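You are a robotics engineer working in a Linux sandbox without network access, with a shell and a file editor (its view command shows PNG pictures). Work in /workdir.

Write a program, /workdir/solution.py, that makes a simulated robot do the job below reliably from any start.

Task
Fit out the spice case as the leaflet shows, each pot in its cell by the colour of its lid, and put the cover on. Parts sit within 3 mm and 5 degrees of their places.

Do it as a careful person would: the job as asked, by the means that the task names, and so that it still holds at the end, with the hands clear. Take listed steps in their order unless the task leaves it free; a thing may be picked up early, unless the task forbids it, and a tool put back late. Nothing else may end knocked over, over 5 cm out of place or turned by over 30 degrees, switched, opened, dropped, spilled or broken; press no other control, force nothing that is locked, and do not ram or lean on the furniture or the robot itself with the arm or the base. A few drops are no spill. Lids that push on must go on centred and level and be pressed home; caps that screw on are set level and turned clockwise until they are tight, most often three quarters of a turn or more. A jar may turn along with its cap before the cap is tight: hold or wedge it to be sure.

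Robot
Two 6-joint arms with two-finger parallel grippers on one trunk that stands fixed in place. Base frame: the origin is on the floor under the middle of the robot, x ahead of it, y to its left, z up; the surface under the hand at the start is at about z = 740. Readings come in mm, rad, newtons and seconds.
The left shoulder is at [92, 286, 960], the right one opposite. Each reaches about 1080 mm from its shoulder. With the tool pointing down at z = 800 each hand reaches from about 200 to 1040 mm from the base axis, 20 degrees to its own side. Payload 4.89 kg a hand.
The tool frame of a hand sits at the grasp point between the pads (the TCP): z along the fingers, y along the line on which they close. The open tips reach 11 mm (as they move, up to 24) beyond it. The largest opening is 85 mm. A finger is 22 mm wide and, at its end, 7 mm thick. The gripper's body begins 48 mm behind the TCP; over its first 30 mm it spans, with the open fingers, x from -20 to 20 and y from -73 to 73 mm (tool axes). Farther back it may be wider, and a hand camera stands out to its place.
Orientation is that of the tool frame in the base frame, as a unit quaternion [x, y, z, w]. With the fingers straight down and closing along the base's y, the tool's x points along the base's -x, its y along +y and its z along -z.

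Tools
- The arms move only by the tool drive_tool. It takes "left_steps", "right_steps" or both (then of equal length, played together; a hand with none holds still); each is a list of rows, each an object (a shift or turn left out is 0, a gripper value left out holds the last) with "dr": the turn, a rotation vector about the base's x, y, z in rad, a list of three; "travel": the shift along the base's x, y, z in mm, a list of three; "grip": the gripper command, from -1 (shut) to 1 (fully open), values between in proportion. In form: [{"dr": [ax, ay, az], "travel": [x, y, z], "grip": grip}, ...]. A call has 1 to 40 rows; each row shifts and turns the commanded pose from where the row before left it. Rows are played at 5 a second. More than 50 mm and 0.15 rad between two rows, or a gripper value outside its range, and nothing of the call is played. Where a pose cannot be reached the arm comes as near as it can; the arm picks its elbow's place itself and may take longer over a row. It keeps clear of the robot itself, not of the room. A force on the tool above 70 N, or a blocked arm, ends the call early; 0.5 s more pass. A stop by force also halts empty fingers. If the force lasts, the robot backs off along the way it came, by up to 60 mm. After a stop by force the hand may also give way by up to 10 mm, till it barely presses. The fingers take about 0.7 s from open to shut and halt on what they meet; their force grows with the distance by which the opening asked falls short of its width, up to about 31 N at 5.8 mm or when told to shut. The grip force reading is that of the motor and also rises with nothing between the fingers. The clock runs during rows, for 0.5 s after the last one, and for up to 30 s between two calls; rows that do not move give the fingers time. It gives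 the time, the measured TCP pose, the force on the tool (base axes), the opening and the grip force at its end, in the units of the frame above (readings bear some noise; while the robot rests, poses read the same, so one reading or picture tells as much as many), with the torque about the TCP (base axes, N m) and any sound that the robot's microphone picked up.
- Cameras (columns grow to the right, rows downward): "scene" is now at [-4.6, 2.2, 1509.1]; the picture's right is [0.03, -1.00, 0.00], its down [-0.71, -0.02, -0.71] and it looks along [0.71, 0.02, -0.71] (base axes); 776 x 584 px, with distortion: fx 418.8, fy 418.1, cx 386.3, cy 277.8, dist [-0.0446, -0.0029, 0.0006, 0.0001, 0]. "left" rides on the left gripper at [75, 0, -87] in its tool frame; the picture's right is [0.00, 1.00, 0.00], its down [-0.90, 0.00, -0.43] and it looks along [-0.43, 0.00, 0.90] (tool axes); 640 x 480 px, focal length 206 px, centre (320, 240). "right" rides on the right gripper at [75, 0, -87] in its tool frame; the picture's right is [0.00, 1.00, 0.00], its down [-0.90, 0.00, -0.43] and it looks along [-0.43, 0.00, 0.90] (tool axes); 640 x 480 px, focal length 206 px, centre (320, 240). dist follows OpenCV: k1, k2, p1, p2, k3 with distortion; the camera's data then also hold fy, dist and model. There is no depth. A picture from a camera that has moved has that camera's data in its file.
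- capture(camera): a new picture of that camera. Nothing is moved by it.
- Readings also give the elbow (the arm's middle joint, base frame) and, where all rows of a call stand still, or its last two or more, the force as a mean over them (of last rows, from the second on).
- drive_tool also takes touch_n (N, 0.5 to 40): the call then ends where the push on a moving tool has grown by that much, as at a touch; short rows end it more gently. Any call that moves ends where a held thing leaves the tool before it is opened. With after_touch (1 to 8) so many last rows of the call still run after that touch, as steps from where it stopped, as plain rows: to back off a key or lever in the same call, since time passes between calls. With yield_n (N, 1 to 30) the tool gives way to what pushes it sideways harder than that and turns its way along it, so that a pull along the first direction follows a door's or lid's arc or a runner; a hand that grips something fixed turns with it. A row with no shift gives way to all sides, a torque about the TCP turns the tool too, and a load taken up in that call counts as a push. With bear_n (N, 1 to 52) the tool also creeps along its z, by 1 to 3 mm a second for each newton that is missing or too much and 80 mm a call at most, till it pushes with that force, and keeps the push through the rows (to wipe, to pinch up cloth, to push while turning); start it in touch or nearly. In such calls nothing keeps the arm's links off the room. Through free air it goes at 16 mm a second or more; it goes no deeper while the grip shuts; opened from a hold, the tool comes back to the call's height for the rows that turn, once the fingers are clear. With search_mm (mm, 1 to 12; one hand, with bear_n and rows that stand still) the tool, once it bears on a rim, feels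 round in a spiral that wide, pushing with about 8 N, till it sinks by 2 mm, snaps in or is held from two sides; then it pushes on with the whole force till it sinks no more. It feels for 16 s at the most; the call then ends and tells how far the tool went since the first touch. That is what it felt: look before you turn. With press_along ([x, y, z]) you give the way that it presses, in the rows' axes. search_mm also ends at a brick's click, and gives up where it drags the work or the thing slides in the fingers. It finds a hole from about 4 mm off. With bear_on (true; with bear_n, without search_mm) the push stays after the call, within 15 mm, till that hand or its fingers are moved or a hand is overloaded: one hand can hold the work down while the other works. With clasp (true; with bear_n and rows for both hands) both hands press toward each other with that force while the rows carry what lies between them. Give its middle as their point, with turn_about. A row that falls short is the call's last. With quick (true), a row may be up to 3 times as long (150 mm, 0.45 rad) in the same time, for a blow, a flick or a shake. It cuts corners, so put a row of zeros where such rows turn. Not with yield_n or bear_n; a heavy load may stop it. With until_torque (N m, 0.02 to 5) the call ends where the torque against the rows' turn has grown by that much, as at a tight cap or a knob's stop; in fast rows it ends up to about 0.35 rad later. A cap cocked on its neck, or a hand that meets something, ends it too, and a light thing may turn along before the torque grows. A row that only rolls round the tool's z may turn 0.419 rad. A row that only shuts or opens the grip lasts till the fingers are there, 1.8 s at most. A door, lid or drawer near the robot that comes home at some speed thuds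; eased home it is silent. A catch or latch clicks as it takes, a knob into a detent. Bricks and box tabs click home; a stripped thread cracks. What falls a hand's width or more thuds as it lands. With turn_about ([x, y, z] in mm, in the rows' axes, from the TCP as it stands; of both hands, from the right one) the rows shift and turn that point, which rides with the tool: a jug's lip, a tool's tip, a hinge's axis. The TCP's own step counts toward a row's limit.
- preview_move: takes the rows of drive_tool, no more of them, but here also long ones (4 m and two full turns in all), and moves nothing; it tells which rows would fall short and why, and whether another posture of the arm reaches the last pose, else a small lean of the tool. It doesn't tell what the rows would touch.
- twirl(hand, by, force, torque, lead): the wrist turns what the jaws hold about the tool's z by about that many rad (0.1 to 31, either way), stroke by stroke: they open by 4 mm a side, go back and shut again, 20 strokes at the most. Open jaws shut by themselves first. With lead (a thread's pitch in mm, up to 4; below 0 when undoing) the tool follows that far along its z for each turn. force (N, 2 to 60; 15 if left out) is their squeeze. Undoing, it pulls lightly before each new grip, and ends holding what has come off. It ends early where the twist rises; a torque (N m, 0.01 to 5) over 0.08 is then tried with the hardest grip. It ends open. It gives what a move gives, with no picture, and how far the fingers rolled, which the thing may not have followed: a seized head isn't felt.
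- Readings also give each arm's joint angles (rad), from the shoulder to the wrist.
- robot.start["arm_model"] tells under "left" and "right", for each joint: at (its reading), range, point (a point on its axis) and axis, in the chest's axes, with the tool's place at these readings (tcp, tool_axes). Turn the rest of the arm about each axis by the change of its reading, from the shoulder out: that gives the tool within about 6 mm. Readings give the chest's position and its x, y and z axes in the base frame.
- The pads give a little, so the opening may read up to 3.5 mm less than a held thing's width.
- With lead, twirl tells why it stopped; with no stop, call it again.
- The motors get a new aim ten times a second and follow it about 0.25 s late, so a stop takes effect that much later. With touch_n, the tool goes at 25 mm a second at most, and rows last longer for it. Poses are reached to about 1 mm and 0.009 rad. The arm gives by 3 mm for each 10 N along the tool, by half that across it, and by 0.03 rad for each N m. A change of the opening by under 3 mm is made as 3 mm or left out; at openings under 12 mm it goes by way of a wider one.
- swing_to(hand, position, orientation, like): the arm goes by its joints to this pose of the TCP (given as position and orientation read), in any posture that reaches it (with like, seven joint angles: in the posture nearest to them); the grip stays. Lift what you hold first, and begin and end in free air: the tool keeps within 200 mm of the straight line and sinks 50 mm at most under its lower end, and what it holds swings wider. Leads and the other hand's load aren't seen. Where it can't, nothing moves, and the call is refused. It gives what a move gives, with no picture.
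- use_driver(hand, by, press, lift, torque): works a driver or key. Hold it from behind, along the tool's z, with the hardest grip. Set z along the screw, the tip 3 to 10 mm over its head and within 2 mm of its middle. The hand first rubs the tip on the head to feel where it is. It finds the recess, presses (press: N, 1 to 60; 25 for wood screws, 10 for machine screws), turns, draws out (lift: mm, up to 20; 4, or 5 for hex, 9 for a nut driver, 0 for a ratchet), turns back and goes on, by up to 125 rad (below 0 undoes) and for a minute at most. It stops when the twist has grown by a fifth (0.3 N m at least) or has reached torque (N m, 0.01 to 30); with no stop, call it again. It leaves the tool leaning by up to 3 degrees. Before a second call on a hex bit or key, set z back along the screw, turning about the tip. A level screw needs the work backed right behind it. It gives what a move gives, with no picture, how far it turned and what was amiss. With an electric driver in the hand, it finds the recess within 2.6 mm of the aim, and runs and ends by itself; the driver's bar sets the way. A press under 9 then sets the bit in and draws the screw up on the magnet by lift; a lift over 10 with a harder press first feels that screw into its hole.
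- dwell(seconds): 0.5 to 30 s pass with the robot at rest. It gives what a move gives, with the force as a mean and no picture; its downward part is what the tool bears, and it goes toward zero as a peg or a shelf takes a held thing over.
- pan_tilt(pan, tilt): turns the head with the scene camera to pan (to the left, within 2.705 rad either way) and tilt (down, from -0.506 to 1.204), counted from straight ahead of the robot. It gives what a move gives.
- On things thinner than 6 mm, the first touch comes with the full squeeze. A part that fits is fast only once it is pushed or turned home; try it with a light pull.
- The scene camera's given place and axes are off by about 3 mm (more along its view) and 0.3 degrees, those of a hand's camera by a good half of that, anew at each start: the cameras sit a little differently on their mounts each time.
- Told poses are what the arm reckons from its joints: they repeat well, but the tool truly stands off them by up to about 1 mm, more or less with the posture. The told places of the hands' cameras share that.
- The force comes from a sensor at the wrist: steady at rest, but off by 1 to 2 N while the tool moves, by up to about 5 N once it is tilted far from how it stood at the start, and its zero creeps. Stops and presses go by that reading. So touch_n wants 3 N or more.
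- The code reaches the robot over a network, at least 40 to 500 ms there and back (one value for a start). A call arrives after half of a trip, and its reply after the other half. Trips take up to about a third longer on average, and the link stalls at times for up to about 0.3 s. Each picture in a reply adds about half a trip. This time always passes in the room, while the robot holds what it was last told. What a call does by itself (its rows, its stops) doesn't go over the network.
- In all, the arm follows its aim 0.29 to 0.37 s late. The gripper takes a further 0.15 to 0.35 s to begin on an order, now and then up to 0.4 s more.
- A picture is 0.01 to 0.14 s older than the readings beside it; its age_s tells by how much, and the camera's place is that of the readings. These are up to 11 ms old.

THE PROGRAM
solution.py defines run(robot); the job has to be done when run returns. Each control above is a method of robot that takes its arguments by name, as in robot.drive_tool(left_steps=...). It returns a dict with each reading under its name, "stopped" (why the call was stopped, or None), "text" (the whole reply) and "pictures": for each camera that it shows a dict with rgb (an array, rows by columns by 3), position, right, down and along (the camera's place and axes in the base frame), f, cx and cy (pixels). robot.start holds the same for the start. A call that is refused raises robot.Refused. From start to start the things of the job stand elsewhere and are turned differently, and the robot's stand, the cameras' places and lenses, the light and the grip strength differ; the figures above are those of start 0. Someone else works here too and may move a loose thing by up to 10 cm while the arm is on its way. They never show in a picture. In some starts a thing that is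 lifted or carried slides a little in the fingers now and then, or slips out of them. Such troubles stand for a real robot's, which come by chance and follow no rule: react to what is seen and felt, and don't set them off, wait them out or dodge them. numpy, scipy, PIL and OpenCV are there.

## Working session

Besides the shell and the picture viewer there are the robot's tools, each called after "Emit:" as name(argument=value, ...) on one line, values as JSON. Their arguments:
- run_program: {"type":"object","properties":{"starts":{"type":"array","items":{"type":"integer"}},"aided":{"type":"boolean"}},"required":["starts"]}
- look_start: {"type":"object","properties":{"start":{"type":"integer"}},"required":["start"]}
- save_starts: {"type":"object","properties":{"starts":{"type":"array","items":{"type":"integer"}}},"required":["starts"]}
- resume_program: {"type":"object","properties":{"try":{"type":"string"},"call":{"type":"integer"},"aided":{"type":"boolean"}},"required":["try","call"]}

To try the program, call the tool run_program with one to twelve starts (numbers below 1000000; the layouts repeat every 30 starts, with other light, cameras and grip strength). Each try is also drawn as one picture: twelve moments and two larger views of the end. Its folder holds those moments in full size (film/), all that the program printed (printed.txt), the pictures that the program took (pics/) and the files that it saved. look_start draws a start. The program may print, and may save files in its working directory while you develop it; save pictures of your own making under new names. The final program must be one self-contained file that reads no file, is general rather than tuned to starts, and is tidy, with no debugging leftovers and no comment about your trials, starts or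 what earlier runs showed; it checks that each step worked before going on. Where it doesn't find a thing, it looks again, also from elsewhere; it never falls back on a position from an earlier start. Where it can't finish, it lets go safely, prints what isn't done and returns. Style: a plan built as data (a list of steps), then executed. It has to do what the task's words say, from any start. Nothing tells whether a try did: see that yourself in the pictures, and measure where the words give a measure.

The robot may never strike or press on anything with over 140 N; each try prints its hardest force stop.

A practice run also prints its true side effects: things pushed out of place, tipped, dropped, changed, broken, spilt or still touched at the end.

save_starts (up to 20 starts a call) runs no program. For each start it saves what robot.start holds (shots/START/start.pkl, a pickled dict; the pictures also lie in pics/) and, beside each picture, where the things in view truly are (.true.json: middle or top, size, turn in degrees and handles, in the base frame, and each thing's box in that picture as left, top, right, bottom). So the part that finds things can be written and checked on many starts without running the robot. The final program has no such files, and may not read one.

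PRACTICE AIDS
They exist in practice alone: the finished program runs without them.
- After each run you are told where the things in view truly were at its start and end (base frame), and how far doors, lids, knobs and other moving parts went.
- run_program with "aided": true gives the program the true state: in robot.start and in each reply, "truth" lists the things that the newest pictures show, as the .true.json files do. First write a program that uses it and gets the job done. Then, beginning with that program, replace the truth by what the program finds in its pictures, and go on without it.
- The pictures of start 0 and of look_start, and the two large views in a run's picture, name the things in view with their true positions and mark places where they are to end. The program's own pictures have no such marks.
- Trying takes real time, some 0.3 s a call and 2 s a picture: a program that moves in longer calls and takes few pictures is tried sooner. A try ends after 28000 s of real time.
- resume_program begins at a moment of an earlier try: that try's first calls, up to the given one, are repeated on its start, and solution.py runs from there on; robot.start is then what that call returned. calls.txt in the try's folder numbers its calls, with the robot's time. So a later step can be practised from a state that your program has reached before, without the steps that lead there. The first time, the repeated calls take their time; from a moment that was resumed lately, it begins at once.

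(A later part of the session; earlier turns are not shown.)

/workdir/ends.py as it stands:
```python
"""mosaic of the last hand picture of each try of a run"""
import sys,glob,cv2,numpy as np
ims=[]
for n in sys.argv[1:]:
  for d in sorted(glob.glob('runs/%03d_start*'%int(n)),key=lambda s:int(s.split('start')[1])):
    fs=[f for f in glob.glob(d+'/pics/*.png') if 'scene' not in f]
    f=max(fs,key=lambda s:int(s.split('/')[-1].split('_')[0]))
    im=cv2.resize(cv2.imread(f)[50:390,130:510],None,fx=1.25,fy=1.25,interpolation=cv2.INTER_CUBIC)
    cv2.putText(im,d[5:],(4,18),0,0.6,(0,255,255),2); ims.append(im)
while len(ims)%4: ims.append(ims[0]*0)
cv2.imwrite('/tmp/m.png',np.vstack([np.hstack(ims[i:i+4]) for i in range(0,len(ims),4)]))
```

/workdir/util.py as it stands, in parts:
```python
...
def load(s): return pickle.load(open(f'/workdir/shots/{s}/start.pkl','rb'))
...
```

Emit:
run_program(starts=[81,83,85,87,105,106,107,108,109,120,121,122])

```text
start 81: the program ran to its end; ended at 903 s after 492 calls; force stops 0; side effects: none; picture: runs/049_start81/film.png
truly, at the start (base frame, mm): spice case middle [733.0, -187.0, 766.0], turned 7.0 degrees; long divider middle [797.0, 149.0, 776.0], turned -93.0 degrees; long divider middle [829.0, 147.0, 776.0], turned -93.0 degrees; long divider middle [861.0, 145.0, 776.0], turned -93.0 degrees; short divider middle [510.0, -396.0, 776.0], turned -91.0 degrees; short divider middle [542.0, -396.0, 776.0], turned -91.0 degrees; short divider middle [574.0, -397.0, 776.0], turned -91.0 degrees; paprika pot middle [709.0, 116.0, 773.0], turned -73.0 degrees; saffron pot middle [725.0, 319.0, 773.0], turned 109.0 degrees; turmeric pot middle [558.0, 65.0, 773.0], turned 90.0 degrees; cardamom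 pot middle [515.0, 243.0, 773.0], turned 26.0 degrees; fennel pot middle [550.0, 169.0, 773.0], turned -39.0 degrees; juniper pot middle [625.0, -10.0, 773.0], turned -95.0 degrees; sumac pot middle [622.0, 181.0, 773.0], turned -80.0 degrees; mace pot middle [643.0, 324.0, 773.0], turned 12.0 degrees; clove pot middle [544.0, -7.0, 773.0], turned -113.0 degrees
truly, at the end (base frame, mm): spice case middle [734.0, -187.0, 766.0], turned 7.0 degrees; long divider middle [728.0, -140.0, 766.0], turned 7.0 degrees; long divider middle [734.0, -193.0, 766.0], turned 7.0 degrees; long divider middle [741.0, -245.0, 766.0], turned -173.0 degrees; short divider middle [679.0, -175.0, 766.0], turned 97.0 degrees; short divider middle [731.0, -169.0, 766.0], turned 97.0 degrees; short divider middle [784.0, -162.0, 766.0], turned 97.0 degrees; paprika pot middle [647.0, -123.0, 781.0], turned -97.0 degrees; saffron pot middle [699.0, -117.0, 781.0], turned 70.0 degrees; turmeric pot middle [752.0, -111.0, 781.0], turned 81.0 degrees; cardamom pot middle [804.0, -104.0, 781.0], turned 32.0 degrees; fennel pot middle [652.0, -176.0, 781.0], turned -63.0 degrees; juniper pot middle [705.0, -170.0, 781.0], turned -103.0 degrees; sumac pot middle [757.0, -164.0, 781.0], turned -73.0 degrees; mace pot middle [810.0, -157.0, 781.0], turned -27.0 degrees; clove pot middle [659.0, -229.0, 781.0], turned -121.0 degrees
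The case is fitted out and covered.

start 83: the program ran to its end; ended at 906 s after 463 calls; force stops 0; side effects: none; picture: runs/049_start83/film.png
truly, at the start (base frame, mm): spice case middle [678.0, -93.0, 766.0], turned 163.0 degrees; long divider middle [749.0, 170.0, 776.0], turned -76.0 degrees; long divider middle [780.0, 178.0, 776.0], turned -76.0 degrees; long divider middle [811.0, 186.0, 776.0], turned -76.0 degrees; short divider middle [462.0, -414.0, 776.0], turned -93.0 degrees; short divider middle [494.0, -416.0, 776.0], turned -93.0 degrees; short divider middle [526.0, -418.0, 776.0], turned -93.0 degrees; paprika pot middle [661.0, 148.0, 773.0], turned 176.0 degrees; saffron pot middle [668.0, 344.0, 773.0], turned 137.0 degrees; turmeric pot middle [467.0, 160.0, 773.0], turned -108.0 degrees; cardamom pot middle [557.0, 376.0, 773.0], turned -150.0 degrees; fennel pot middle [485.0, 283.0, 773.0], turned -100.0 degrees; juniper pot middle [561.0, 87.0, 773.0], turned -93.0 degrees; sumac pot middle [570.0, 235.0, 773.0], turned -90.0 degrees; mace pot middle [567.0, 294.0, 773.0], turned -9.0 degrees; clove pot middle [475.0, 95.0, 773.0], turned -89.0 degrees
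truly, at the end (base frame, mm): spice case middle [678.0, -93.0, 766.0], turned 163.0 degrees; long divider middle [664.0, -138.0, 766.0], turned -17.0 degrees; long divider middle [680.0, -87.0, 766.0], turned -17.0 degrees; long divider middle [696.0, -36.0, 766.0], turned -17.0 degrees; short divider middle [724.0, -126.0, 766.0], turned -107.0 degrees; short divider middle [673.0, -110.0, 766.0], turned -107.0 degrees; short divider middle [622.0, -95.0, 766.0], turned -107.0 degrees; paprika pot middle [733.0, -187.0, 781.0], turned 174.0 degrees; saffron pot middle [682.0, -171.0, 781.0], turned 75.0 degrees; turmeric pot middle [631.0, -155.0, 781.0], turned -140.0 degrees; cardamom pot middle [581.0, -140.0, 781.0], turned 133.0 degrees; fennel pot middle [748.0, -135.0, 781.0], turned -117.0 degrees; juniper pot middle [698.0, -121.0, 781.0], turned -110.0 degrees; sumac pot middle [646.0, -104.0, 781.0], turned -122.0 degrees; mace pot middle [596.0, -89.0, 781.0], turned -26.0 degrees; clove pot middle [764.0, -84.0, 781.0], turned -107.0 degrees
The case is fitted out and covered.

start 85: the program ran to its end; ended at 1041 s after 588 calls; force stops 0; side effects: none; picture: runs/049_start85/film.png
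truly, at the start (base frame, mm): spice case middle [794.0, -120.0, 766.0], turned -70.0 degrees; long divider middle [828.0, 206.0, 776.0], turned -112.0 degrees; long divider middle [857.0, 194.0, 776.0], turned -112.0 degrees; long divider middle [887.0, 182.0, 776.0], turned -112.0 degrees; short divider middle [560.0, -365.0, 776.0], turned -97.0 degrees; short divider middle [592.0, -369.0, 776.0], turned -97.0 degrees; short divider middle [624.0, -373.0, 776.0], turned -97.0 degrees; paprika pot middle [731.0, 150.0, 773.0], turned -62.0 degrees; saffron pot middle [838.0, 358.0, 773.0], turned 129.0 degrees; turmeric pot middle [567.0, 143.0, 773.0], turned -74.0 degrees; cardamom pot middle [620.0, 252.0, 773.0], turned -83.0 degrees; fennel pot middle [527.0, 247.0, 773.0], turned 120.0 degrees; juniper pot middle [677.0, 81.0, 773.0], turned -88.0 degrees; sumac pot middle [700.0, 305.0, 773.0], turned -156.0 degrees; mace pot middle [657.0, 373.0, 773.0], turned 94.0 degrees; clove pot middle [594.0, 59.0, 773.0], turned -146.0 degrees
truly, at the end (base frame, mm): spice case middle [794.0, -120.0, 766.0], turned -70.0 degrees; long divider middle [838.0, -104.0, 766.0], turned 110.0 degrees; long divider middle [789.0, -122.0, 766.0], turned 110.0 degrees; long divider middle [739.0, -140.0, 766.0], turned 110.0 degrees; short divider middle [794.0, -64.0, 766.0], turned 20.0 degrees; short divider middle [811.0, -114.0, 766.0], turned 20.0 degrees; short divider middle [829.0, -164.0, 766.0], turned 20.0 degrees; paprika pot middle [837.0, -19.0, 781.0], turned -117.0 degrees; saffron pot middle [855.0, -70.0, 781.0], turned 104.0 degrees; turmeric pot middle [873.0, -119.0, 781.0], turned -144.0 degrees; cardamom pot middle [891.0, -169.0, 781.0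], turned -153.0 degrees; fennel pot middle [788.0, -38.0, 781.0], turned 95.0 degrees; juniper pot middle [804.0, -88.0, 781.0], turned -143.0 degrees; sumac pot middle [822.0, -138.0, 781.0], turned -151.0 degrees; mace pot middle [840.0, -188.0, 781.0], turned -5.0 degrees; clove pot middle [737.0, -56.0, 781.0], turned -157.0 degrees
The case is fitted out and covered.

start 87: the program ran to its end; ended at 1283 s after 608 calls; force stops 0; side effects: none; picture: runs/049_start87/film.png
truly, at the start (base frame, mm): spice case middle [805.0, -167.0, 766.0], turned 0.0 degrees; long divider middle [868.0, 180.0, 776.0], turned -100.0 degrees; long divider middle [900.0, 174.0, 776.0], turned -100.0 degrees; long divider middle [931.0, 169.0, 776.0], turned -100.0 degrees; short divider middle [567.0, -463.0, 776.0], turned -84.0 degrees; short divider middle [598.0, -460.0, 776.0], turned -84.0 degrees; short divider middle [630.0, -456.0, 776.0], turned -84.0 degrees; paprika pot middle [732.0, 111.0, 773.0], turned -91.0 degrees; saffron pot middle [826.0, 326.0, 773.0], turned 170.0 degrees; turmeric pot middle [588.0, 96.0, 773.0], turned -88.0 degrees; cardamom pot middle [667.0, 415.0, 773.0], turned -59.0 degrees; fennel pot middle [590.0, 267.0, 773.0], turned -151.0 degrees; juniper pot middle [680.0, 29.0, 773.0], turned -128.0 degrees; sumac pot middle [605.0, 164.0, 773.0], turned -82.0 degrees; mace pot middle [750.0, 334.0, 773.0], turned -118.0 degrees; clove pot middle [597.0, -37.0, 773.0], turned -155.0 degrees
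truly, at the end (base frame, mm): spice case middle [805.0, -167.0, 766.0], turned 0.0 degrees; long divider middle [805.0, -119.0, 766.0], turned 180.0 degrees; long divider middle [805.0, -172.0, 766.0], turned 180.0 degrees; long divider middle [805.0, -226.0, 766.0], turned 180.0 degrees; short divider middle [752.0, -148.0, 766.0], turned 90.0 degrees; short divider middle [805.0, -148.0, 766.0], turned 90.0 degrees; short divider middle [858.0, -148.0, 766.0], turned 90.0 degrees; paprika pot middle [725.0, -92.0, 781.0], turned -77.0 degrees; saffron pot middle [779.0, -93.0, 781.0], turned 125.0 degrees; turmeric pot middle [831.0, -93.0, 781.0], turned -73.0 degrees; cardamom pot middle [885.0, -92.0, 781.0], turned -110.0 degrees; fennel pot middle [726.0, -146.0, 781.0], turned 163.0 degrees; juniper pot middle [779.0, -146.0, 781.0], turned -112.0 degrees; sumac pot middle [831.0, -146.0, 781.0], turned -67.0 degrees; mace pot middle [884.0, -145.0, 781.0], turned -132.0 degrees; clove pot middle [725.0, -198.0, 781.0], turned -141.0 degrees
Trouble with the tube: the fingers met something on their way.
Trouble with the tube: the fingers met something on their way.
The case is fitted out and covered.

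start 105: the program ran to its end; ended at 1217 s after 574 calls; force stops 0; side effects: none; picture: runs/049_start105/film.png
truly, at the start (base frame, mm): spice case middle [716.0, -38.0, 766.0], turned -84.0 degrees; long divider middle [736.0, 298.0, 776.0], turned -104.0 degrees; long divider middle [767.0, 290.0, 776.0], turned -104.0 degrees; long divider middle [798.0, 283.0, 776.0], turned -104.0 degrees; short divider middle [498.0, -304.0, 776.0], turned -97.0 degrees; short divider middle [530.0, -308.0, 776.0], turned -97.0 degrees; short divider middle [561.0, -313.0, 776.0], turned -97.0 degrees; paprika pot middle [660.0, 295.0, 773.0], turned -86.0 degrees; saffron pot middle [879.0, 434.0, 773.0], turned -136.0 degrees; turmeric pot middle [485.0, 215.0, 773.0], turned -154.0 degrees; cardamom pot middle [469.0, 396.0, 773.0], turned -93.0 degrees; fennel pot middle [476.0, 330.0, 773.0], turned -89.0 degrees; juniper pot middle [574.0, 203.0, 773.0], turned 175.0 degrees; sumac pot middle [562.0, 363.0, 773.0], turned 152.0 degrees; mace pot middle [685.0, 456.0, 773.0], turned 48.0 degrees; clove pot middle [500.0, 120.0, 773.0], turned -36.0 degrees
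truly, at the end (base frame, mm): spice case middle [716.0, -38.0, 766.0], turned -84.0 degrees; long divider middle [764.0, -33.0, 766.0], turned 96.0 degrees; long divider middle [711.0, -39.0, 766.0], turned 96.0 degrees; long divider middle [658.0, -45.0, 766.0], turned 96.0 degrees; short divider middle [730.0, 16.0, 766.0], turned 6.0 degrees; short divider middle [736.0, -37.0, 766.0], turned 6.0 degrees; short divider middle [741.0, -89.0, 766.0], turned 6.0 degrees; paprika pot middle [781.0, 48.0, 781.0], turned -170.0 degrees; saffron pot middle [788.0, -4.0, 781.0], turned 170.0 degrees; turmeric pot middle [793.0, -57.0, 781.0], turned -178.0 degrees; cardamom pot middle [799.0, -110.0, 781.0], turned 168.0 degrees; fennel pot middle [729.0, 42.0, 781.0], turned -128.0 degrees; juniper pot middle [735.0, -11.0, 781.0], turned 151.0 degrees; sumac pot middle [740.0, -63.0, 781.0], turned 162.0 degrees; mace pot middle [746.0, -115.0, 781.0], turned -7.0 degrees; clove pot middle [677.0, 36.0, 781.0], turned -60.0 degrees
Trouble with the purple pot: the purple pot slipped out of the fingers.
Trouble with the purple pot: the purple pot slipped out of the fingers.
The case is fitted out and covered.

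start 106: the program ran to its end; ended at 1267 s after 647 calls; force stops 0; side effects: none; picture: runs/049_start106/film.png
truly, at the start (base frame, mm): spice case middle [830.0, 24.0, 766.0], turned 84.0 degrees; long divider middle [867.0, 296.0, 776.0], turned -96.0 degrees; long divider middle [898.0, 293.0, 776.0], turned -96.0 degrees; long divider middle [930.0, 290.0, 776.0], turned -96.0 degrees; short divider middle [636.0, -226.0, 776.0], turned -68.0 degrees; short divider middle [666.0, -214.0, 776.0], turned -68.0 degrees; short divider middle [696.0, -203.0, 776.0], turned -68.0 degrees; paprika pot middle [776.0, 320.0, 773.0], turned -86.0 degrees; saffron pot middle [815.0, 475.0, 773.0], turned 8.0 degrees; turmeric pot middle [639.0, 300.0, 773.0], turned -102.0 degrees; cardamom pot middle [764.0, 539.0, 773.0], turned -94.0 degrees; fennel pot middle [629.0, 414.0, 773.0], turned -97.0 degrees; juniper pot middle [720.0, 212.0, 773.0], turned -99.0 degrees; sumac pot middle [699.0, 448.0, 773.0], turned 157.0 degrees; mace pot middle [665.0, 572.0, 773.0], turned -162.0 degrees; clove pot middle [637.0, 211.0, 773.0], turned -119.0 degrees
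truly, at the end (base frame, mm): spice case middle [830.0, 24.0, 766.0], turned 84.0 degrees; long divider middle [783.0, 28.0, 766.0], turned 84.0 degrees; long divider middle [836.0, 23.0, 766.0], turned 84.0 degrees; long divider middle [889.0, 17.0, 766.0], turned -96.0 degrees; short divider middle [806.0, -27.0, 766.0], turned 174.0 degrees; short divider middle [811.0, 25.0, 766.0], turned 174.0 degrees; short divider middle [818.0, 78.0, 766.0], turned 174.0 degrees; paprika pot middle [748.0, -48.0, 781.0], turned -137.0 degrees; saffron pot middle [754.0, 4.0, 781.0], turned -59.0 degrees; turmeric pot middle [760.0, 57.0, 781.0], turned -152.0 degrees; cardamom pot middle [766.0, 109.0, 781.0], turned -160.0 degrees; fennel pot middle [801.0, -54.0, 781.0], turned -146.0 degrees; juniper pot middle [807.0, -1.0, 781.0], turned -150.0 degrees; sumac pot middle [812.0, 52.0, 781.0], turned 91.0 degrees; mace pot middle [818.0, 105.0, 781.0], turned 117.0 degrees; clove pot middle [854.0, -59.0, 781.0], turned -124.0 degrees
Trouble with the short divider: the short divider does not go home.
Trouble with the teal pot: the teal pot slipped out of the fingers.
The case is fitted out and covered.

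start 107: the program ran to its end; ended at 1140 s after 536 calls; force stops 0; side effects: none; picture: runs/049_start107/film.png
truly, at the start (base frame, mm): spice case middle [811.0, -165.0, 766.0], turned -94.0 degrees; long divider middle [850.0, 108.0, 776.0], turned -110.0 degrees; long divider middle [880.0, 97.0, 776.0], turned -110.0 degrees; long divider middle [910.0, 87.0, 776.0], turned -110.0 degrees; short divider middle [595.0, -384.0, 776.0], turned -127.0 degrees; short divider middle [620.0, -403.0, 776.0], turned -127.0 degrees; short divider middle [646.0, -422.0, 776.0], turned -127.0 degrees; paprika pot middle [734.0, 165.0, 773.0], turned -108.0 degrees; saffron pot middle [812.0, 280.0, 773.0], turned 43.0 degrees; turmeric pot middle [559.0, 136.0, 773.0], turned -81.0 degrees; cardamom pot middle [721.0, 454.0, 773.0], turned -167.0 degrees; fennel pot middle [566.0, 287.0, 773.0], turned -143.0 degrees; juniper pot middle [705.0, 6.0, 773.0], turned -103.0 degrees; sumac pot middle [655.0, 271.0, 773.0], turned 169.0 degrees; mace pot middle [669.0, 373.0, 773.0], turned -168.0 degrees; clove pot middle [635.0, 43.0, 773.0], turned 57.0 degrees
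truly, at the end (base frame, mm): spice case middle [811.0, -165.0, 766.0], turned -94.0 degrees; long divider middle [859.0, -168.0, 766.0], turned -94.0 degrees; long divider middle [806.0, -164.0, 766.0], turned 86.0 degrees; long divider middle [753.0, -161.0, 766.0], turned 86.0 degrees; short divider middle [834.0, -113.0, 766.0], turned -4.0 degrees; short divider middle [830.0, -166.0, 766.0], turned -4.0 degrees; short divider middle [826.0, -219.0, 766.0], turned -4.0 degrees; paprika pot middle [892.0, -90.0, 781.0], turned -96.0 degrees; saffron pot middle [888.0, -143.0, 781.0], turned 40.0 degrees; turmeric pot middle [883.0, -196.0, 781.0], turned -85.0 degrees; cardamom pot middle [880.0, -248.0, 781.0], turned 174.0 degrees; fennel pot middle [838.0, -87.0, 781.0], turned -147.0 degrees; juniper pot middle [834.0, -139.0, 781.0], turned -93.0 degrees; sumac pot middle [830.0, -192.0, 781.0], turned 164.0 degrees; mace pot middle [827.0, -246.0, 781.0], turned 173.0 degrees; clove pot middle [785.0, -83.0, 781.0], turned 23.0 degrees
The case is fitted out and covered.

start 108: the program ran to its end; ended at 990 s after 478 calls; force stops 0; side effects: none; picture: runs/049_start108/film.png
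truly, at the start (base frame, mm): spice case middle [712.0, -72.0, 766.0], turned -105.0 degrees; long divider middle [808.0, 245.0, 776.0], turned -84.0 degrees; long divider middle [840.0, 248.0, 776.0], turned -84.0 degrees; long divider middle [871.0, 252.0, 776.0], turned -84.0 degrees; short divider middle [580.0, -375.0, 776.0], turned -104.0 degrees; short divider middle [611.0, -383.0, 776.0], turned -104.0 degrees; short divider middle [642.0, -391.0, 776.0], turned -104.0 degrees; paprika pot middle [742.0, 227.0, 773.0], turned 93.0 degrees; saffron pot middle [745.0, 452.0, 773.0], turned -25.0 degrees; turmeric pot middle [518.0, 197.0, 773.0], turned 1.0 degrees; cardamom pot middle [508.0, 360.0, 773.0], turned -26.0 degrees; fennel pot middle [525.0, 286.0, 773.0], turned 33.0 degrees; juniper pot middle [592.0, 111.0, 773.0], turned -90.0 degrees; sumac pot middle [633.0, 336.0, 773.0], turned -95.0 degrees; mace pot middle [576.0, 459.0, 773.0], turned -131.0 degrees; clove pot middle [507.0, 121.0, 773.0], turned 60.0 degrees
truly, at the end (base frame, mm): spice case middle [712.0, -72.0, 766.0], turned -105.0 degrees; long divider middle [759.0, -85.0, 766.0], turned -105.0 degrees; long divider middle [707.0, -71.0, 766.0], turned -105.0 degrees; long divider middle [656.0, -57.0, 766.0], turned -105.0 degrees; short divider middle [745.0, -26.0, 766.0], turned -15.0 degrees; short divider middle [731.0, -77.0, 766.0], turned -15.0 degrees; short divider middle [717.0, -128.0, 766.0], turned -15.0 degrees; paprika pot middle [805.0, -16.0, 781.0], turned 33.0 degrees; saffron pot middle [791.0, -67.0, 781.0], turned -100.0 degrees; turmeric pot middle [777.0, -117.0, 781.0], turned -14.0 degrees; cardamom pot middle [764.0, -168.0, 781.0],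 turned -42.0 degrees; fennel pot middle [754.0, 0.0, 781.0], turned 18.0 degrees; juniper pot middle [740.0, -52.0, 781.0], turned -90.0 degrees; sumac pot middle [727.0, -104.0, 781.0], turned -155.0 degrees; mace pot middle [712.0, -154.0, 781.0], turned 154.0 degrees; clove pot middle [702.0, 13.0, 781.0], turned 44.0 degrees
The case is fitted out and covered.

start 109: the program ran to its end; ended at 1011 s after 539 calls; force stops 0; side effects: none; picture: runs/049_start109/film.png
truly, at the start (base frame, mm): spice case middle [777.0, -140.0, 766.0], turned -97.0 degrees; long divider middle [809.0, 159.0, 776.0], turned -92.0 degrees; long divider middle [841.0, 158.0, 776.0], turned -92.0 degrees; long divider middle [873.0, 157.0, 776.0], turned -92.0 degrees; short divider middle [529.0, -340.0, 776.0], turned -75.0 degrees; short divider middle [559.0, -332.0, 776.0], turned -75.0 degrees; short divider middle [590.0, -324.0, 776.0], turned -75.0 degrees; paprika pot middle [691.0, 164.0, 773.0], turned -81.0 degrees; saffron pot middle [749.0, 357.0, 773.0], turned 155.0 degrees; turmeric pot middle [545.0, 160.0, 773.0], turned -90.0 degrees; cardamom pot middle [535.0, 354.0, 773.0], turned -15.0 degrees; fennel pot middle [549.0, 234.0, 773.0], turned -95.0 degrees; juniper pot middle [617.0, 68.0, 773.0], turned -68.0 degrees; sumac pot middle [624.0, 271.0, 773.0], turned -80.0 degrees; mace pot middle [619.0, 408.0, 773.0], turned -113.0 degrees; clove pot middle [543.0, 39.0, 773.0], turned -167.0 degrees
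truly, at the end (base frame, mm): spice case middle [777.0, -140.0, 766.0], turned -97.0 degrees; long divider middle [825.0, -145.0, 766.0], turned 83.0 degrees; long divider middle [772.0, -139.0, 766.0], turned -97.0 degrees; long divider middle [720.0, -133.0, 766.0], turned -97.0 degrees; short divider middle [803.0, -89.0, 766.0], turned -7.0 degrees; short divider middle [796.0, -142.0, 766.0], turned -7.0 degrees; short divider middle [790.0, -194.0, 766.0], turned -6.0 degrees; paprika pot middle [861.0, -68.0, 781.0], turned -73.0 degrees; saffron pot middle [855.0, -122.0, 781.0], turned 148.0 degrees; turmeric pot middle [848.0, -174.0, 781.0], turned -96.0 degrees; cardamom pot middle [842.0, -227.0, 781.0], turned -21.0 degrees; fennel pot middle [807.0, -63.0, 781.0], turned -101.0 degrees; juniper pot middle [802.0, -116.0, 781.0], turned -60.0 degrees; sumac pot middle [795.0, -168.0, 781.0], turned -86.0 degrees; mace pot middle [789.0, -221.0, 781.0], turned -134.0 degrees; clove pot middle [755.0, -57.0, 781.0], turned -159.0 degrees
The case is fitted out and covered.

start 120: the program ran to its end; ended at 1026 s after 460 calls; force stops 0; side effects: none; picture: runs/049_start120/film.png
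truly, at the start (base frame, mm): spice case middle [785.0, 26.0, 766.0], turned 175.0 degrees; long divider middle [853.0, 312.0, 776.0], turned -98.0 degrees; long divider middle [885.0, 308.0, 776.0], turned -98.0 degrees; long divider middle [917.0, 303.0, 776.0], turned -98.0 degrees; short divider middle [563.0, -172.0, 776.0], turned -92.0 degrees; short divider middle [595.0, -173.0, 776.0], turned -92.0 degrees; short divider middle [627.0, -175.0, 776.0], turned -92.0 degrees; paprika pot middle [752.0, 317.0, 773.0], turned 96.0 degrees; saffron pot middle [794.0, 547.0, 773.0], turned 108.0 degrees; turmeric pot middle [571.0, 307.0, 773.0], turned -81.0 degrees; cardamom pot middle [659.0, 547.0, 773.0], turned 85.0 degrees; fennel pot middle [588.0, 378.0, 773.0], turned 11.0 degrees; juniper pot middle [680.0, 213.0, 773.0], turned -81.0 degrees; sumac pot middle [668.0, 384.0, 773.0], turned -132.0 degrees; mace pot middle [676.0, 467.0, 773.0], turned -115.0 degrees; clove pot middle [580.0, 223.0, 773.0], turned -53.0 degrees
truly, at the end (base frame, mm): spice case middle [785.0, 26.0, 766.0], turned 175.0 degrees; long divider middle [781.0, -21.0, 766.0], turned 175.0 degrees; long divider middle [786.0, 31.0, 766.0], turned 175.0 degrees; long divider middle [790.0, 84.0, 766.0], turned 175.0 degrees; short divider middle [836.0, 3.0, 766.0], turned -95.0 degrees; short divider middle [783.0, 7.0, 766.0], turned -95.0 degrees; short divider middle [731.0, 12.0, 766.0], turned -95.0 degrees; paprika pot middle [858.0, -54.0, 781.0], turned 46.0 degrees; saffron pot middle [805.0, -50.0, 781.0], turned 43.0 degrees; turmeric pot middle [751.0, -45.0, 781.0], turned -131.0 degrees; cardamom pot middle [699.0, -41.0, 781.0], turned 5.0 degrees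; fennel pot middle [863.0, -2.0, 781.0], turned -55.0 degrees; juniper pot middle [810.0, 3.0, 781.0], turned -71.0 degrees; sumac pot middle [757.0, 7.0, 781.0], turned 163.0 degrees; mace pot middle [705.0, 12.0, 781.0], turned 179.0 degrees; clove pot middle [868.0, 51.0, 781.0], turned -103.0 degrees
The case is fitted out and covered.

start 121: the program ran to its end; ended at 1026 s after 473 calls; force stops 0; side effects: none; picture: runs/049_start121/film.png
truly, at the start (base frame, mm): spice case middle [676.0, -155.0, 766.0], turned -86.0 degrees; long divider middle [763.0, 135.0, 776.0], turned -86.0 degrees; long divider middle [795.0, 138.0, 776.0], turned -86.0 degrees; long divider middle [827.0, 140.0, 776.0], turned -86.0 degrees; short divider middle [470.0, -468.0, 776.0], turned -87.0 degrees; short divider middle [502.0, -466.0, 776.0], turned -87.0 degrees; short divider middle [534.0, -464.0, 776.0], turned -87.0 degrees; paprika pot middle [696.0, 149.0, 773.0], turned 82.0 degrees; saffron pot middle [631.0, 351.0, 773.0], turned -150.0 degrees; turmeric pot middle [469.0, 120.0, 773.0], turned -114.0 degrees; cardamom pot middle [455.0, 282.0, 773.0], turned 2.0 degrees; fennel pot middle [463.0, 195.0, 773.0], turned -86.0 degrees; juniper pot middle [537.0, 17.0, 773.0], turned -179.0 degrees; sumac pot middle [558.0, 198.0, 773.0], turned -98.0 degrees; mace pot middle [533.0, 310.0, 773.0], turned -129.0 degrees; clove pot middle [446.0, 12.0, 773.0], turned 15.0 degrees
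truly, at the end (base frame, mm): spice case middle [676.0, -155.0, 766.0], turned -86.0 degrees; long divider middle [724.0, -151.0, 766.0], turned -86.0 degrees; long divider middle [671.0, -155.0, 766.0], turned -86.0 degrees; long divider middle [618.0, -159.0, 766.0], turned -85.0 degrees; short divider middle [691.0, -101.0, 766.0], turned 4.0 degrees; short divider middle [695.0, -153.0, 766.0], turned 5.0 degrees; short divider middle [699.0, -206.0, 766.0], turned 4.0 degrees; paprika pot middle [744.0, -71.0, 781.0], turned 56.0 degrees; saffron pot middle [748.0, -123.0, 781.0], turned 169.0 degrees; turmeric pot middle [752.0, -175.0, 781.0], turned -109.0 degrees; cardamom pot middle [757.0, -228.0, 781.0], turned 6.0 degrees; fennel pot middle [691.0, -75.0, 781.0], turned -136.0 degrees; juniper pot middle [695.0, -127.0, 781.0], turned 170.0 degrees; sumac pot middle [700.0, -180.0, 781.0], turned -123.0 degrees; mace pot middle [703.0, -232.0, 781.0], turned -124.0 degrees; clove pot middle [638.0, -78.0, 781.0], turned 4.0 degrees
The case is fitted out and covered.

start 122: the program ran to its end; ended at 1084 s after 516 calls; force stops 0; side effects: none; picture: runs/049_start122/film.png
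truly, at the start (base frame, mm): spice case middle [634.0, -86.0, 766.0], turned 159.0 degrees; long divider middle [699.0, 190.0, 776.0], turned -72.0 degrees; long divider middle [729.0, 200.0, 776.0], turned -72.0 degrees; long divider middle [759.0, 210.0, 776.0], turned -72.0 degrees; short divider middle [433.0, -311.0, 776.0], turned -112.0 degrees; short divider middle [463.0, -324.0, 776.0], turned -112.0 degrees; short divider middle [493.0, -336.0, 776.0], turned -112.0 degrees; paprika pot middle [605.0, 211.0, 773.0], turned -177.0 degrees; saffron pot middle [731.0, 457.0, 773.0], turned 40.0 degrees; turmeric pot middle [445.0, 234.0, 773.0], turned -122.0 degrees; cardamom pot middle [609.0, 426.0, 773.0], turned -73.0 degrees; fennel pot middle [419.0, 337.0, 773.0], turned 21.0 degrees; juniper pot middle [510.0, 113.0, 773.0], turned -104.0 degrees; sumac pot middle [520.0, 285.0, 773.0], turned -90.0 degrees; mace pot middle [515.0, 349.0, 773.0], turned -107.0 degrees; clove pot middle [429.0, 141.0, 773.0], turned -119.0 degrees
truly, at the end (base frame, mm): spice case middle [704.0, -124.0, 766.0], turned 159.0 degrees; long divider middle [687.0, -169.0, 766.0], turned -21.0 degrees; long divider middle [706.0, -119.0, 766.0], turned -21.0 degrees; long divider middle [725.0, -69.0, 766.0], turned -21.0 degrees; short divider middle [747.0, -160.0, 766.0], turned -111.0 degrees; short divider middle [697.0, -142.0, 766.0], turned -111.0 degrees; short divider middle [648.0, -123.0, 766.0], turned -111.0 degrees; paprika pot middle [753.0, -221.0, 781.0], turned 160.0 degrees; saffron pot middle [702.0, -202.0, 781.0], turned -41.0 degrees; turmeric pot middle [653.0, -184.0, 781.0], turned -128.0 degrees; cardamom pot middle [603.0, -165.0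, 781.0], turned -154.0 degrees; fennel pot middle [771.0, -171.0, 781.0], turned -15.0 degrees; juniper pot middle [722.0, -153.0, 781.0], turned -127.0 degrees; sumac pot middle [672.0, -135.0, 781.0], turned -126.0 degrees; mace pot middle [622.0, -116.0, 781.0], turned 173.0 degrees; clove pot middle [789.0, -122.0, 781.0], turned -139.0 degrees
Trouble with the long divider: the views of the case do not agree.
Trouble with the cover: the cover slipped out of the fingers.
The case is fitted out and covered.
```

```bash
cd /workdir && cmp solution.py clean_v4.py && echo same && python3 ends.py 49 && ls && ls -d */*049* 2>/dev/null | head -20
```

```text
same
__pycache__
base_explore.py
build.sh
clean_v1.py
clean_v2.py
clean_v3.py
clean_v4.py
debug.py
ed.py
ends.py
lg.sh
mk.py
mont.py
moved.py
pics
runs
shots
show.py
solution.py
src
start0
stats.py
sum.py
t1.py
t10.py
t11.py
t12.py
t13.py
t14.py
t15.py
t16.py
t17.py
t18.py
t19.py
t2.py
t20.py
t21.py
t22.py
t23.py
t24.py
t25.py
t26.py
t27.py
t28.py
t29.py
t3.py
t30.py
t31.py
t32.py
t33.py
t34.py
t35.py
t36.py
t37.py
t38.py
t39.py
t4.py
t40.py
t41.py
t42.py
t43.py
t44.py
t45.py
t46.py
t47.py
t48.py
t49.py
t5.py
t50.py
t51.py
t52.py
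t53.py
t54.py
t55.py
t56.py
t57.py
t58.py
t59.py
t6.py
t60.py
t61.py
t62.py
t7.py
t8.py
t9.py
test.py
util.py
runs/049_start105
runs/049_start106
runs/049_start107
runs/049_start108
runs/049_start109
runs/049_start120
runs/049_start121
runs/049_start122
runs/049_start81
runs/049_start83
runs/049_start85
runs/049_start87
```

View /tmp/m.png

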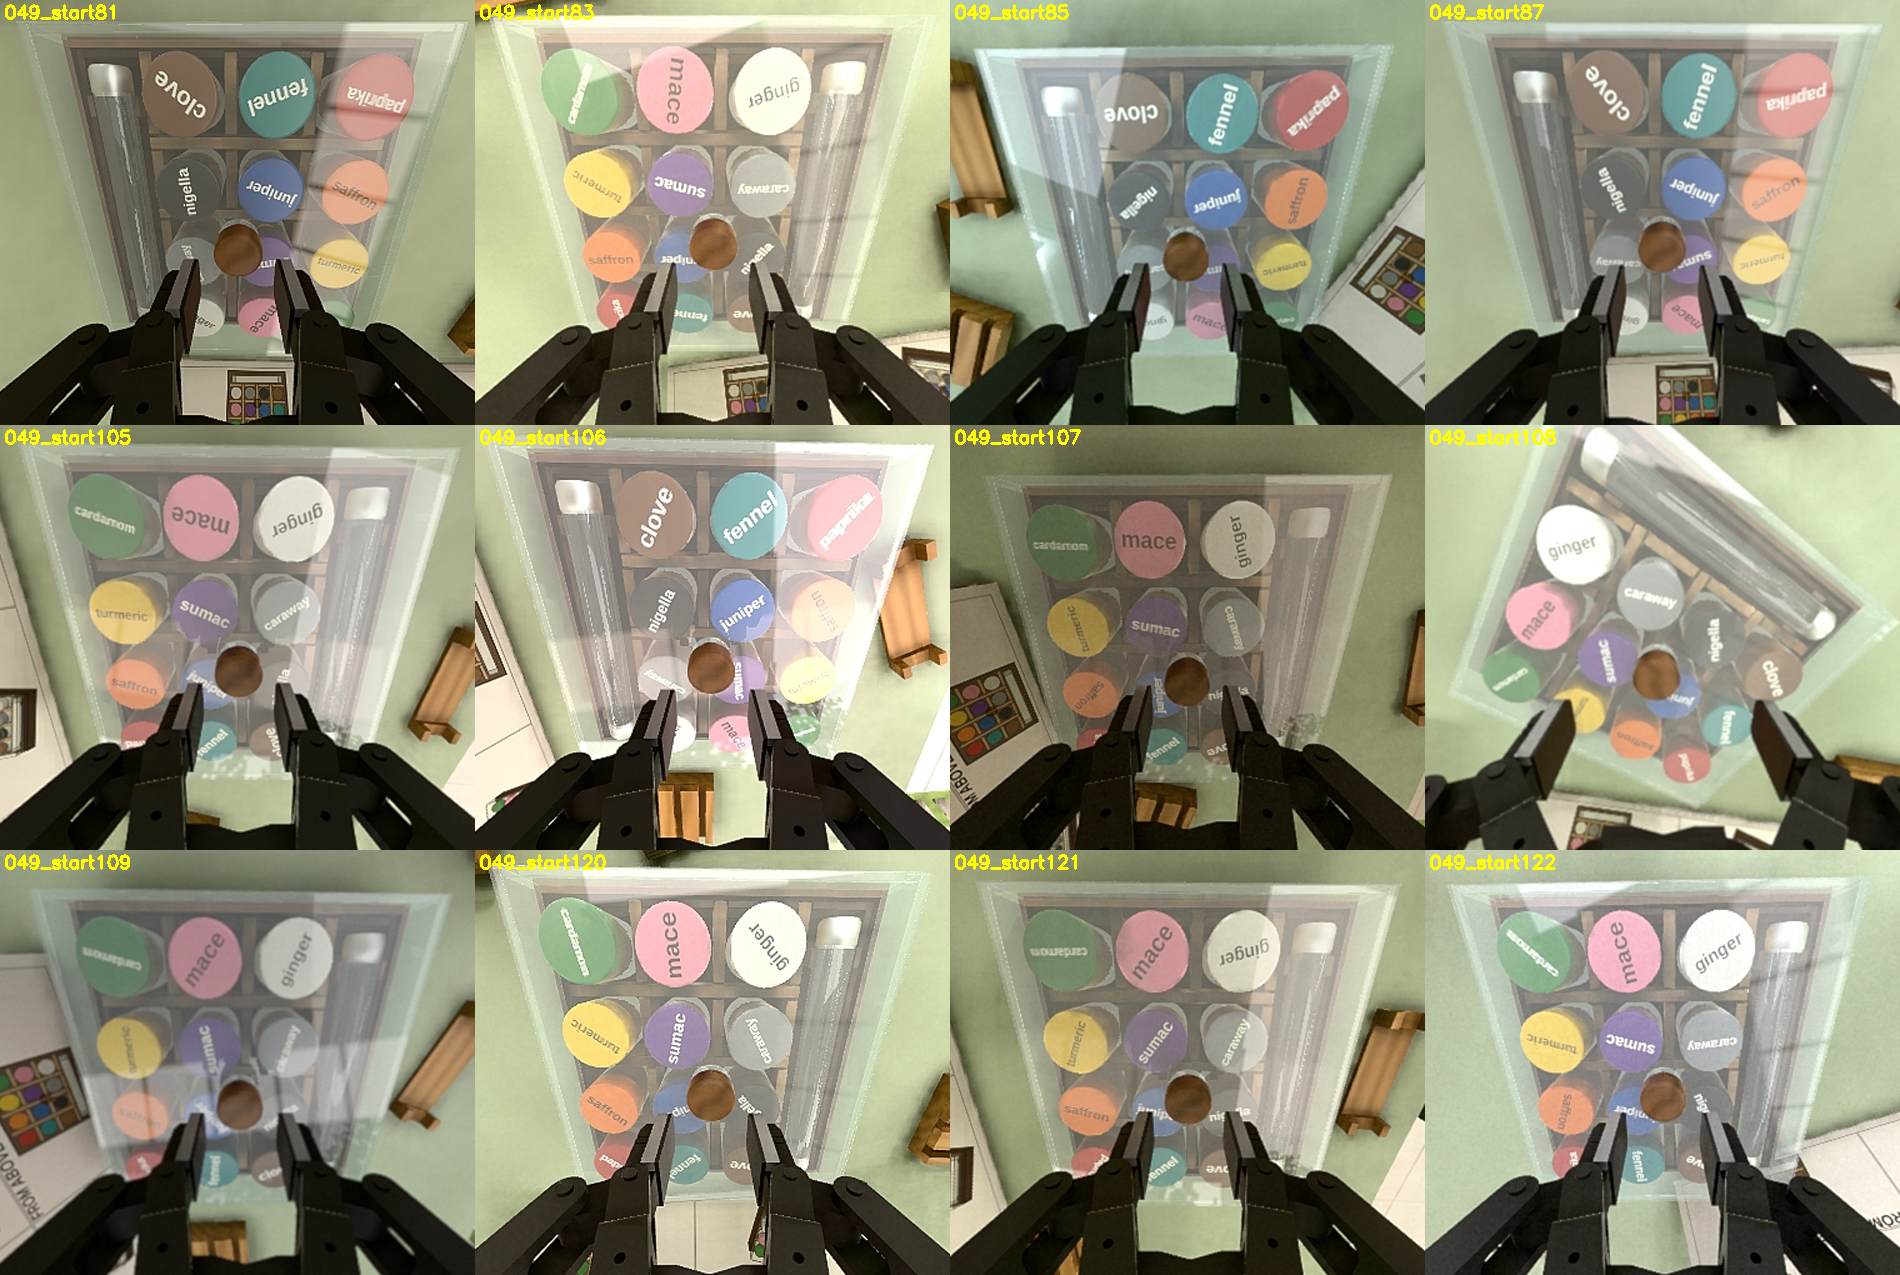

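```bash
cd /workdir && for s in 81 83 85 87 105 106 107 108 109 120 121 122; do echo "== $s"; cat runs/049_start$s/printed.txt | head -30; done; ls runs/049_start122; ls runs/049_start122/pics | head -30; head -30 runs/049_start122/calls.txt | cut -c1-200; cat mont.py
```

```text
== 81
The case is fitted out and covered.
== 83
The case is fitted out and covered.
== 85
The case is fitted out and covered.
== 87
Trouble with the tube: the fingers met something on their way.
Trouble with the tube: the fingers met something on their way.
The case is fitted out and covered.
== 105
Trouble with the purple pot: the purple pot slipped out of the fingers.
Trouble with the purple pot: the purple pot slipped out of the fingers.
The case is fitted out and covered.
== 106
Trouble with the short divider: the short divider does not go home.
Trouble with the teal pot: the teal pot slipped out of the fingers.
The case is fitted out and covered.
== 107
The case is fitted out and covered.
== 108
The case is fitted out and covered.
== 109
The case is fitted out and covered.
== 120
The case is fitted out and covered.
== 121
The case is fitted out and covered.
== 122
Trouble with the long divider: the views of the case do not agree.
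Trouble with the cover: the cover slipped out of the fingers.
The case is fitted out and covered.
calls.txt
film
film.png
pics
printed.txt
solution.py
000_left.json
000_left.png
000_right.json
000_right.png
000_scene.json
000_scene.png
004_scene.json
004_scene.png
006_right.json
006_right.png
009_right.json
009_right.png
011_right.json
011_right.png
014_right.json
014_right.png
018_scene.json
018_scene.png
021_right.json
021_right.png
023_right.json
023_right.png
026_right.json
026_right.png
028_right.json
028_right.png
033_left.json
033_left.png
036_left.json
036_left.png
1 3.0 s drive_tool
2 6.0 s drive_tool
3 6.2 s capture
4 10.9 s drive_tool
5 11.2 s capture
6 15.8 s drive_tool
7 16.1 s capture
8 20.7 s drive_tool
9 20.9 s capture
10 25.6 s drive_tool
11 25.8 s capture
12 33.4 s drive_tool
13 34.8 s pan_tilt
14 35.0 s capture
15 40.1 s drive_tool
16 40.3 s capture
17 44.8 s drive_tool
18 45.1 s capture
19 49.7 s drive_tool
20 50.1 s capture
21 54.5 s drive_tool
22 54.8 s capture
23 62.3 s drive_tool
24 67.0 s drive_tool
25 67.2 s capture
26 71.8 s drive_tool
27 72.1 s capture
28 76.5 s drive_tool
29 76.8 s capture
30 81.4 s drive_tool
import sys,cv2,numpy as np,glob
# usage: mont.py out cols scale rot files...
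out,cols,sc,rot=sys.argv[1],int(sys.argv[2]),float(sys.argv[3]),int(sys.argv[4])
ims=[]
for f in sys.argv[5:]:
    im=cv2.imread(f)
    if rot: im=im[::-1,::-1]
    im=cv2.resize(im,(int(640*sc),int(480*sc)),interpolation=cv2.INTER_CUBIC if sc>1 else cv2.INTER_AREA)
    cv2.putText(im,f.split('/')[-1],(3,14),0,0.5,(0,0,255),1); ims.append(im)
while len(ims)%cols: ims.append(ims[0]*0)
cv2.imwrite(out,np.vstack([np.hstack(ims[i:i+cols]) for i in range(0,len(ims),cols)]))
```

```bash
cd /workdir && P=runs/049_start122/pics && python3 mont.py /tmp/m.png 3 1 0 $P/000_scene.png $P/004_scene.png $P/018_scene.png $P/006_right.png $P/009_right.png $P/011_right.png $P/014_right.png $P/021_right.png $P/023_right.png; for f in 006 009 011 014; do python3 -c "
import json;d=json.load(open('$P/${f}_right.json'));print('$f',d.get('position'))"; done
```

```text
006 [552.0, -112.2, 1004.7]
009 [634.6, -9.5, 940.8]
011 [567.8, -108.1, 940.8]
014 [679.9, -147.0, 940.6]
```

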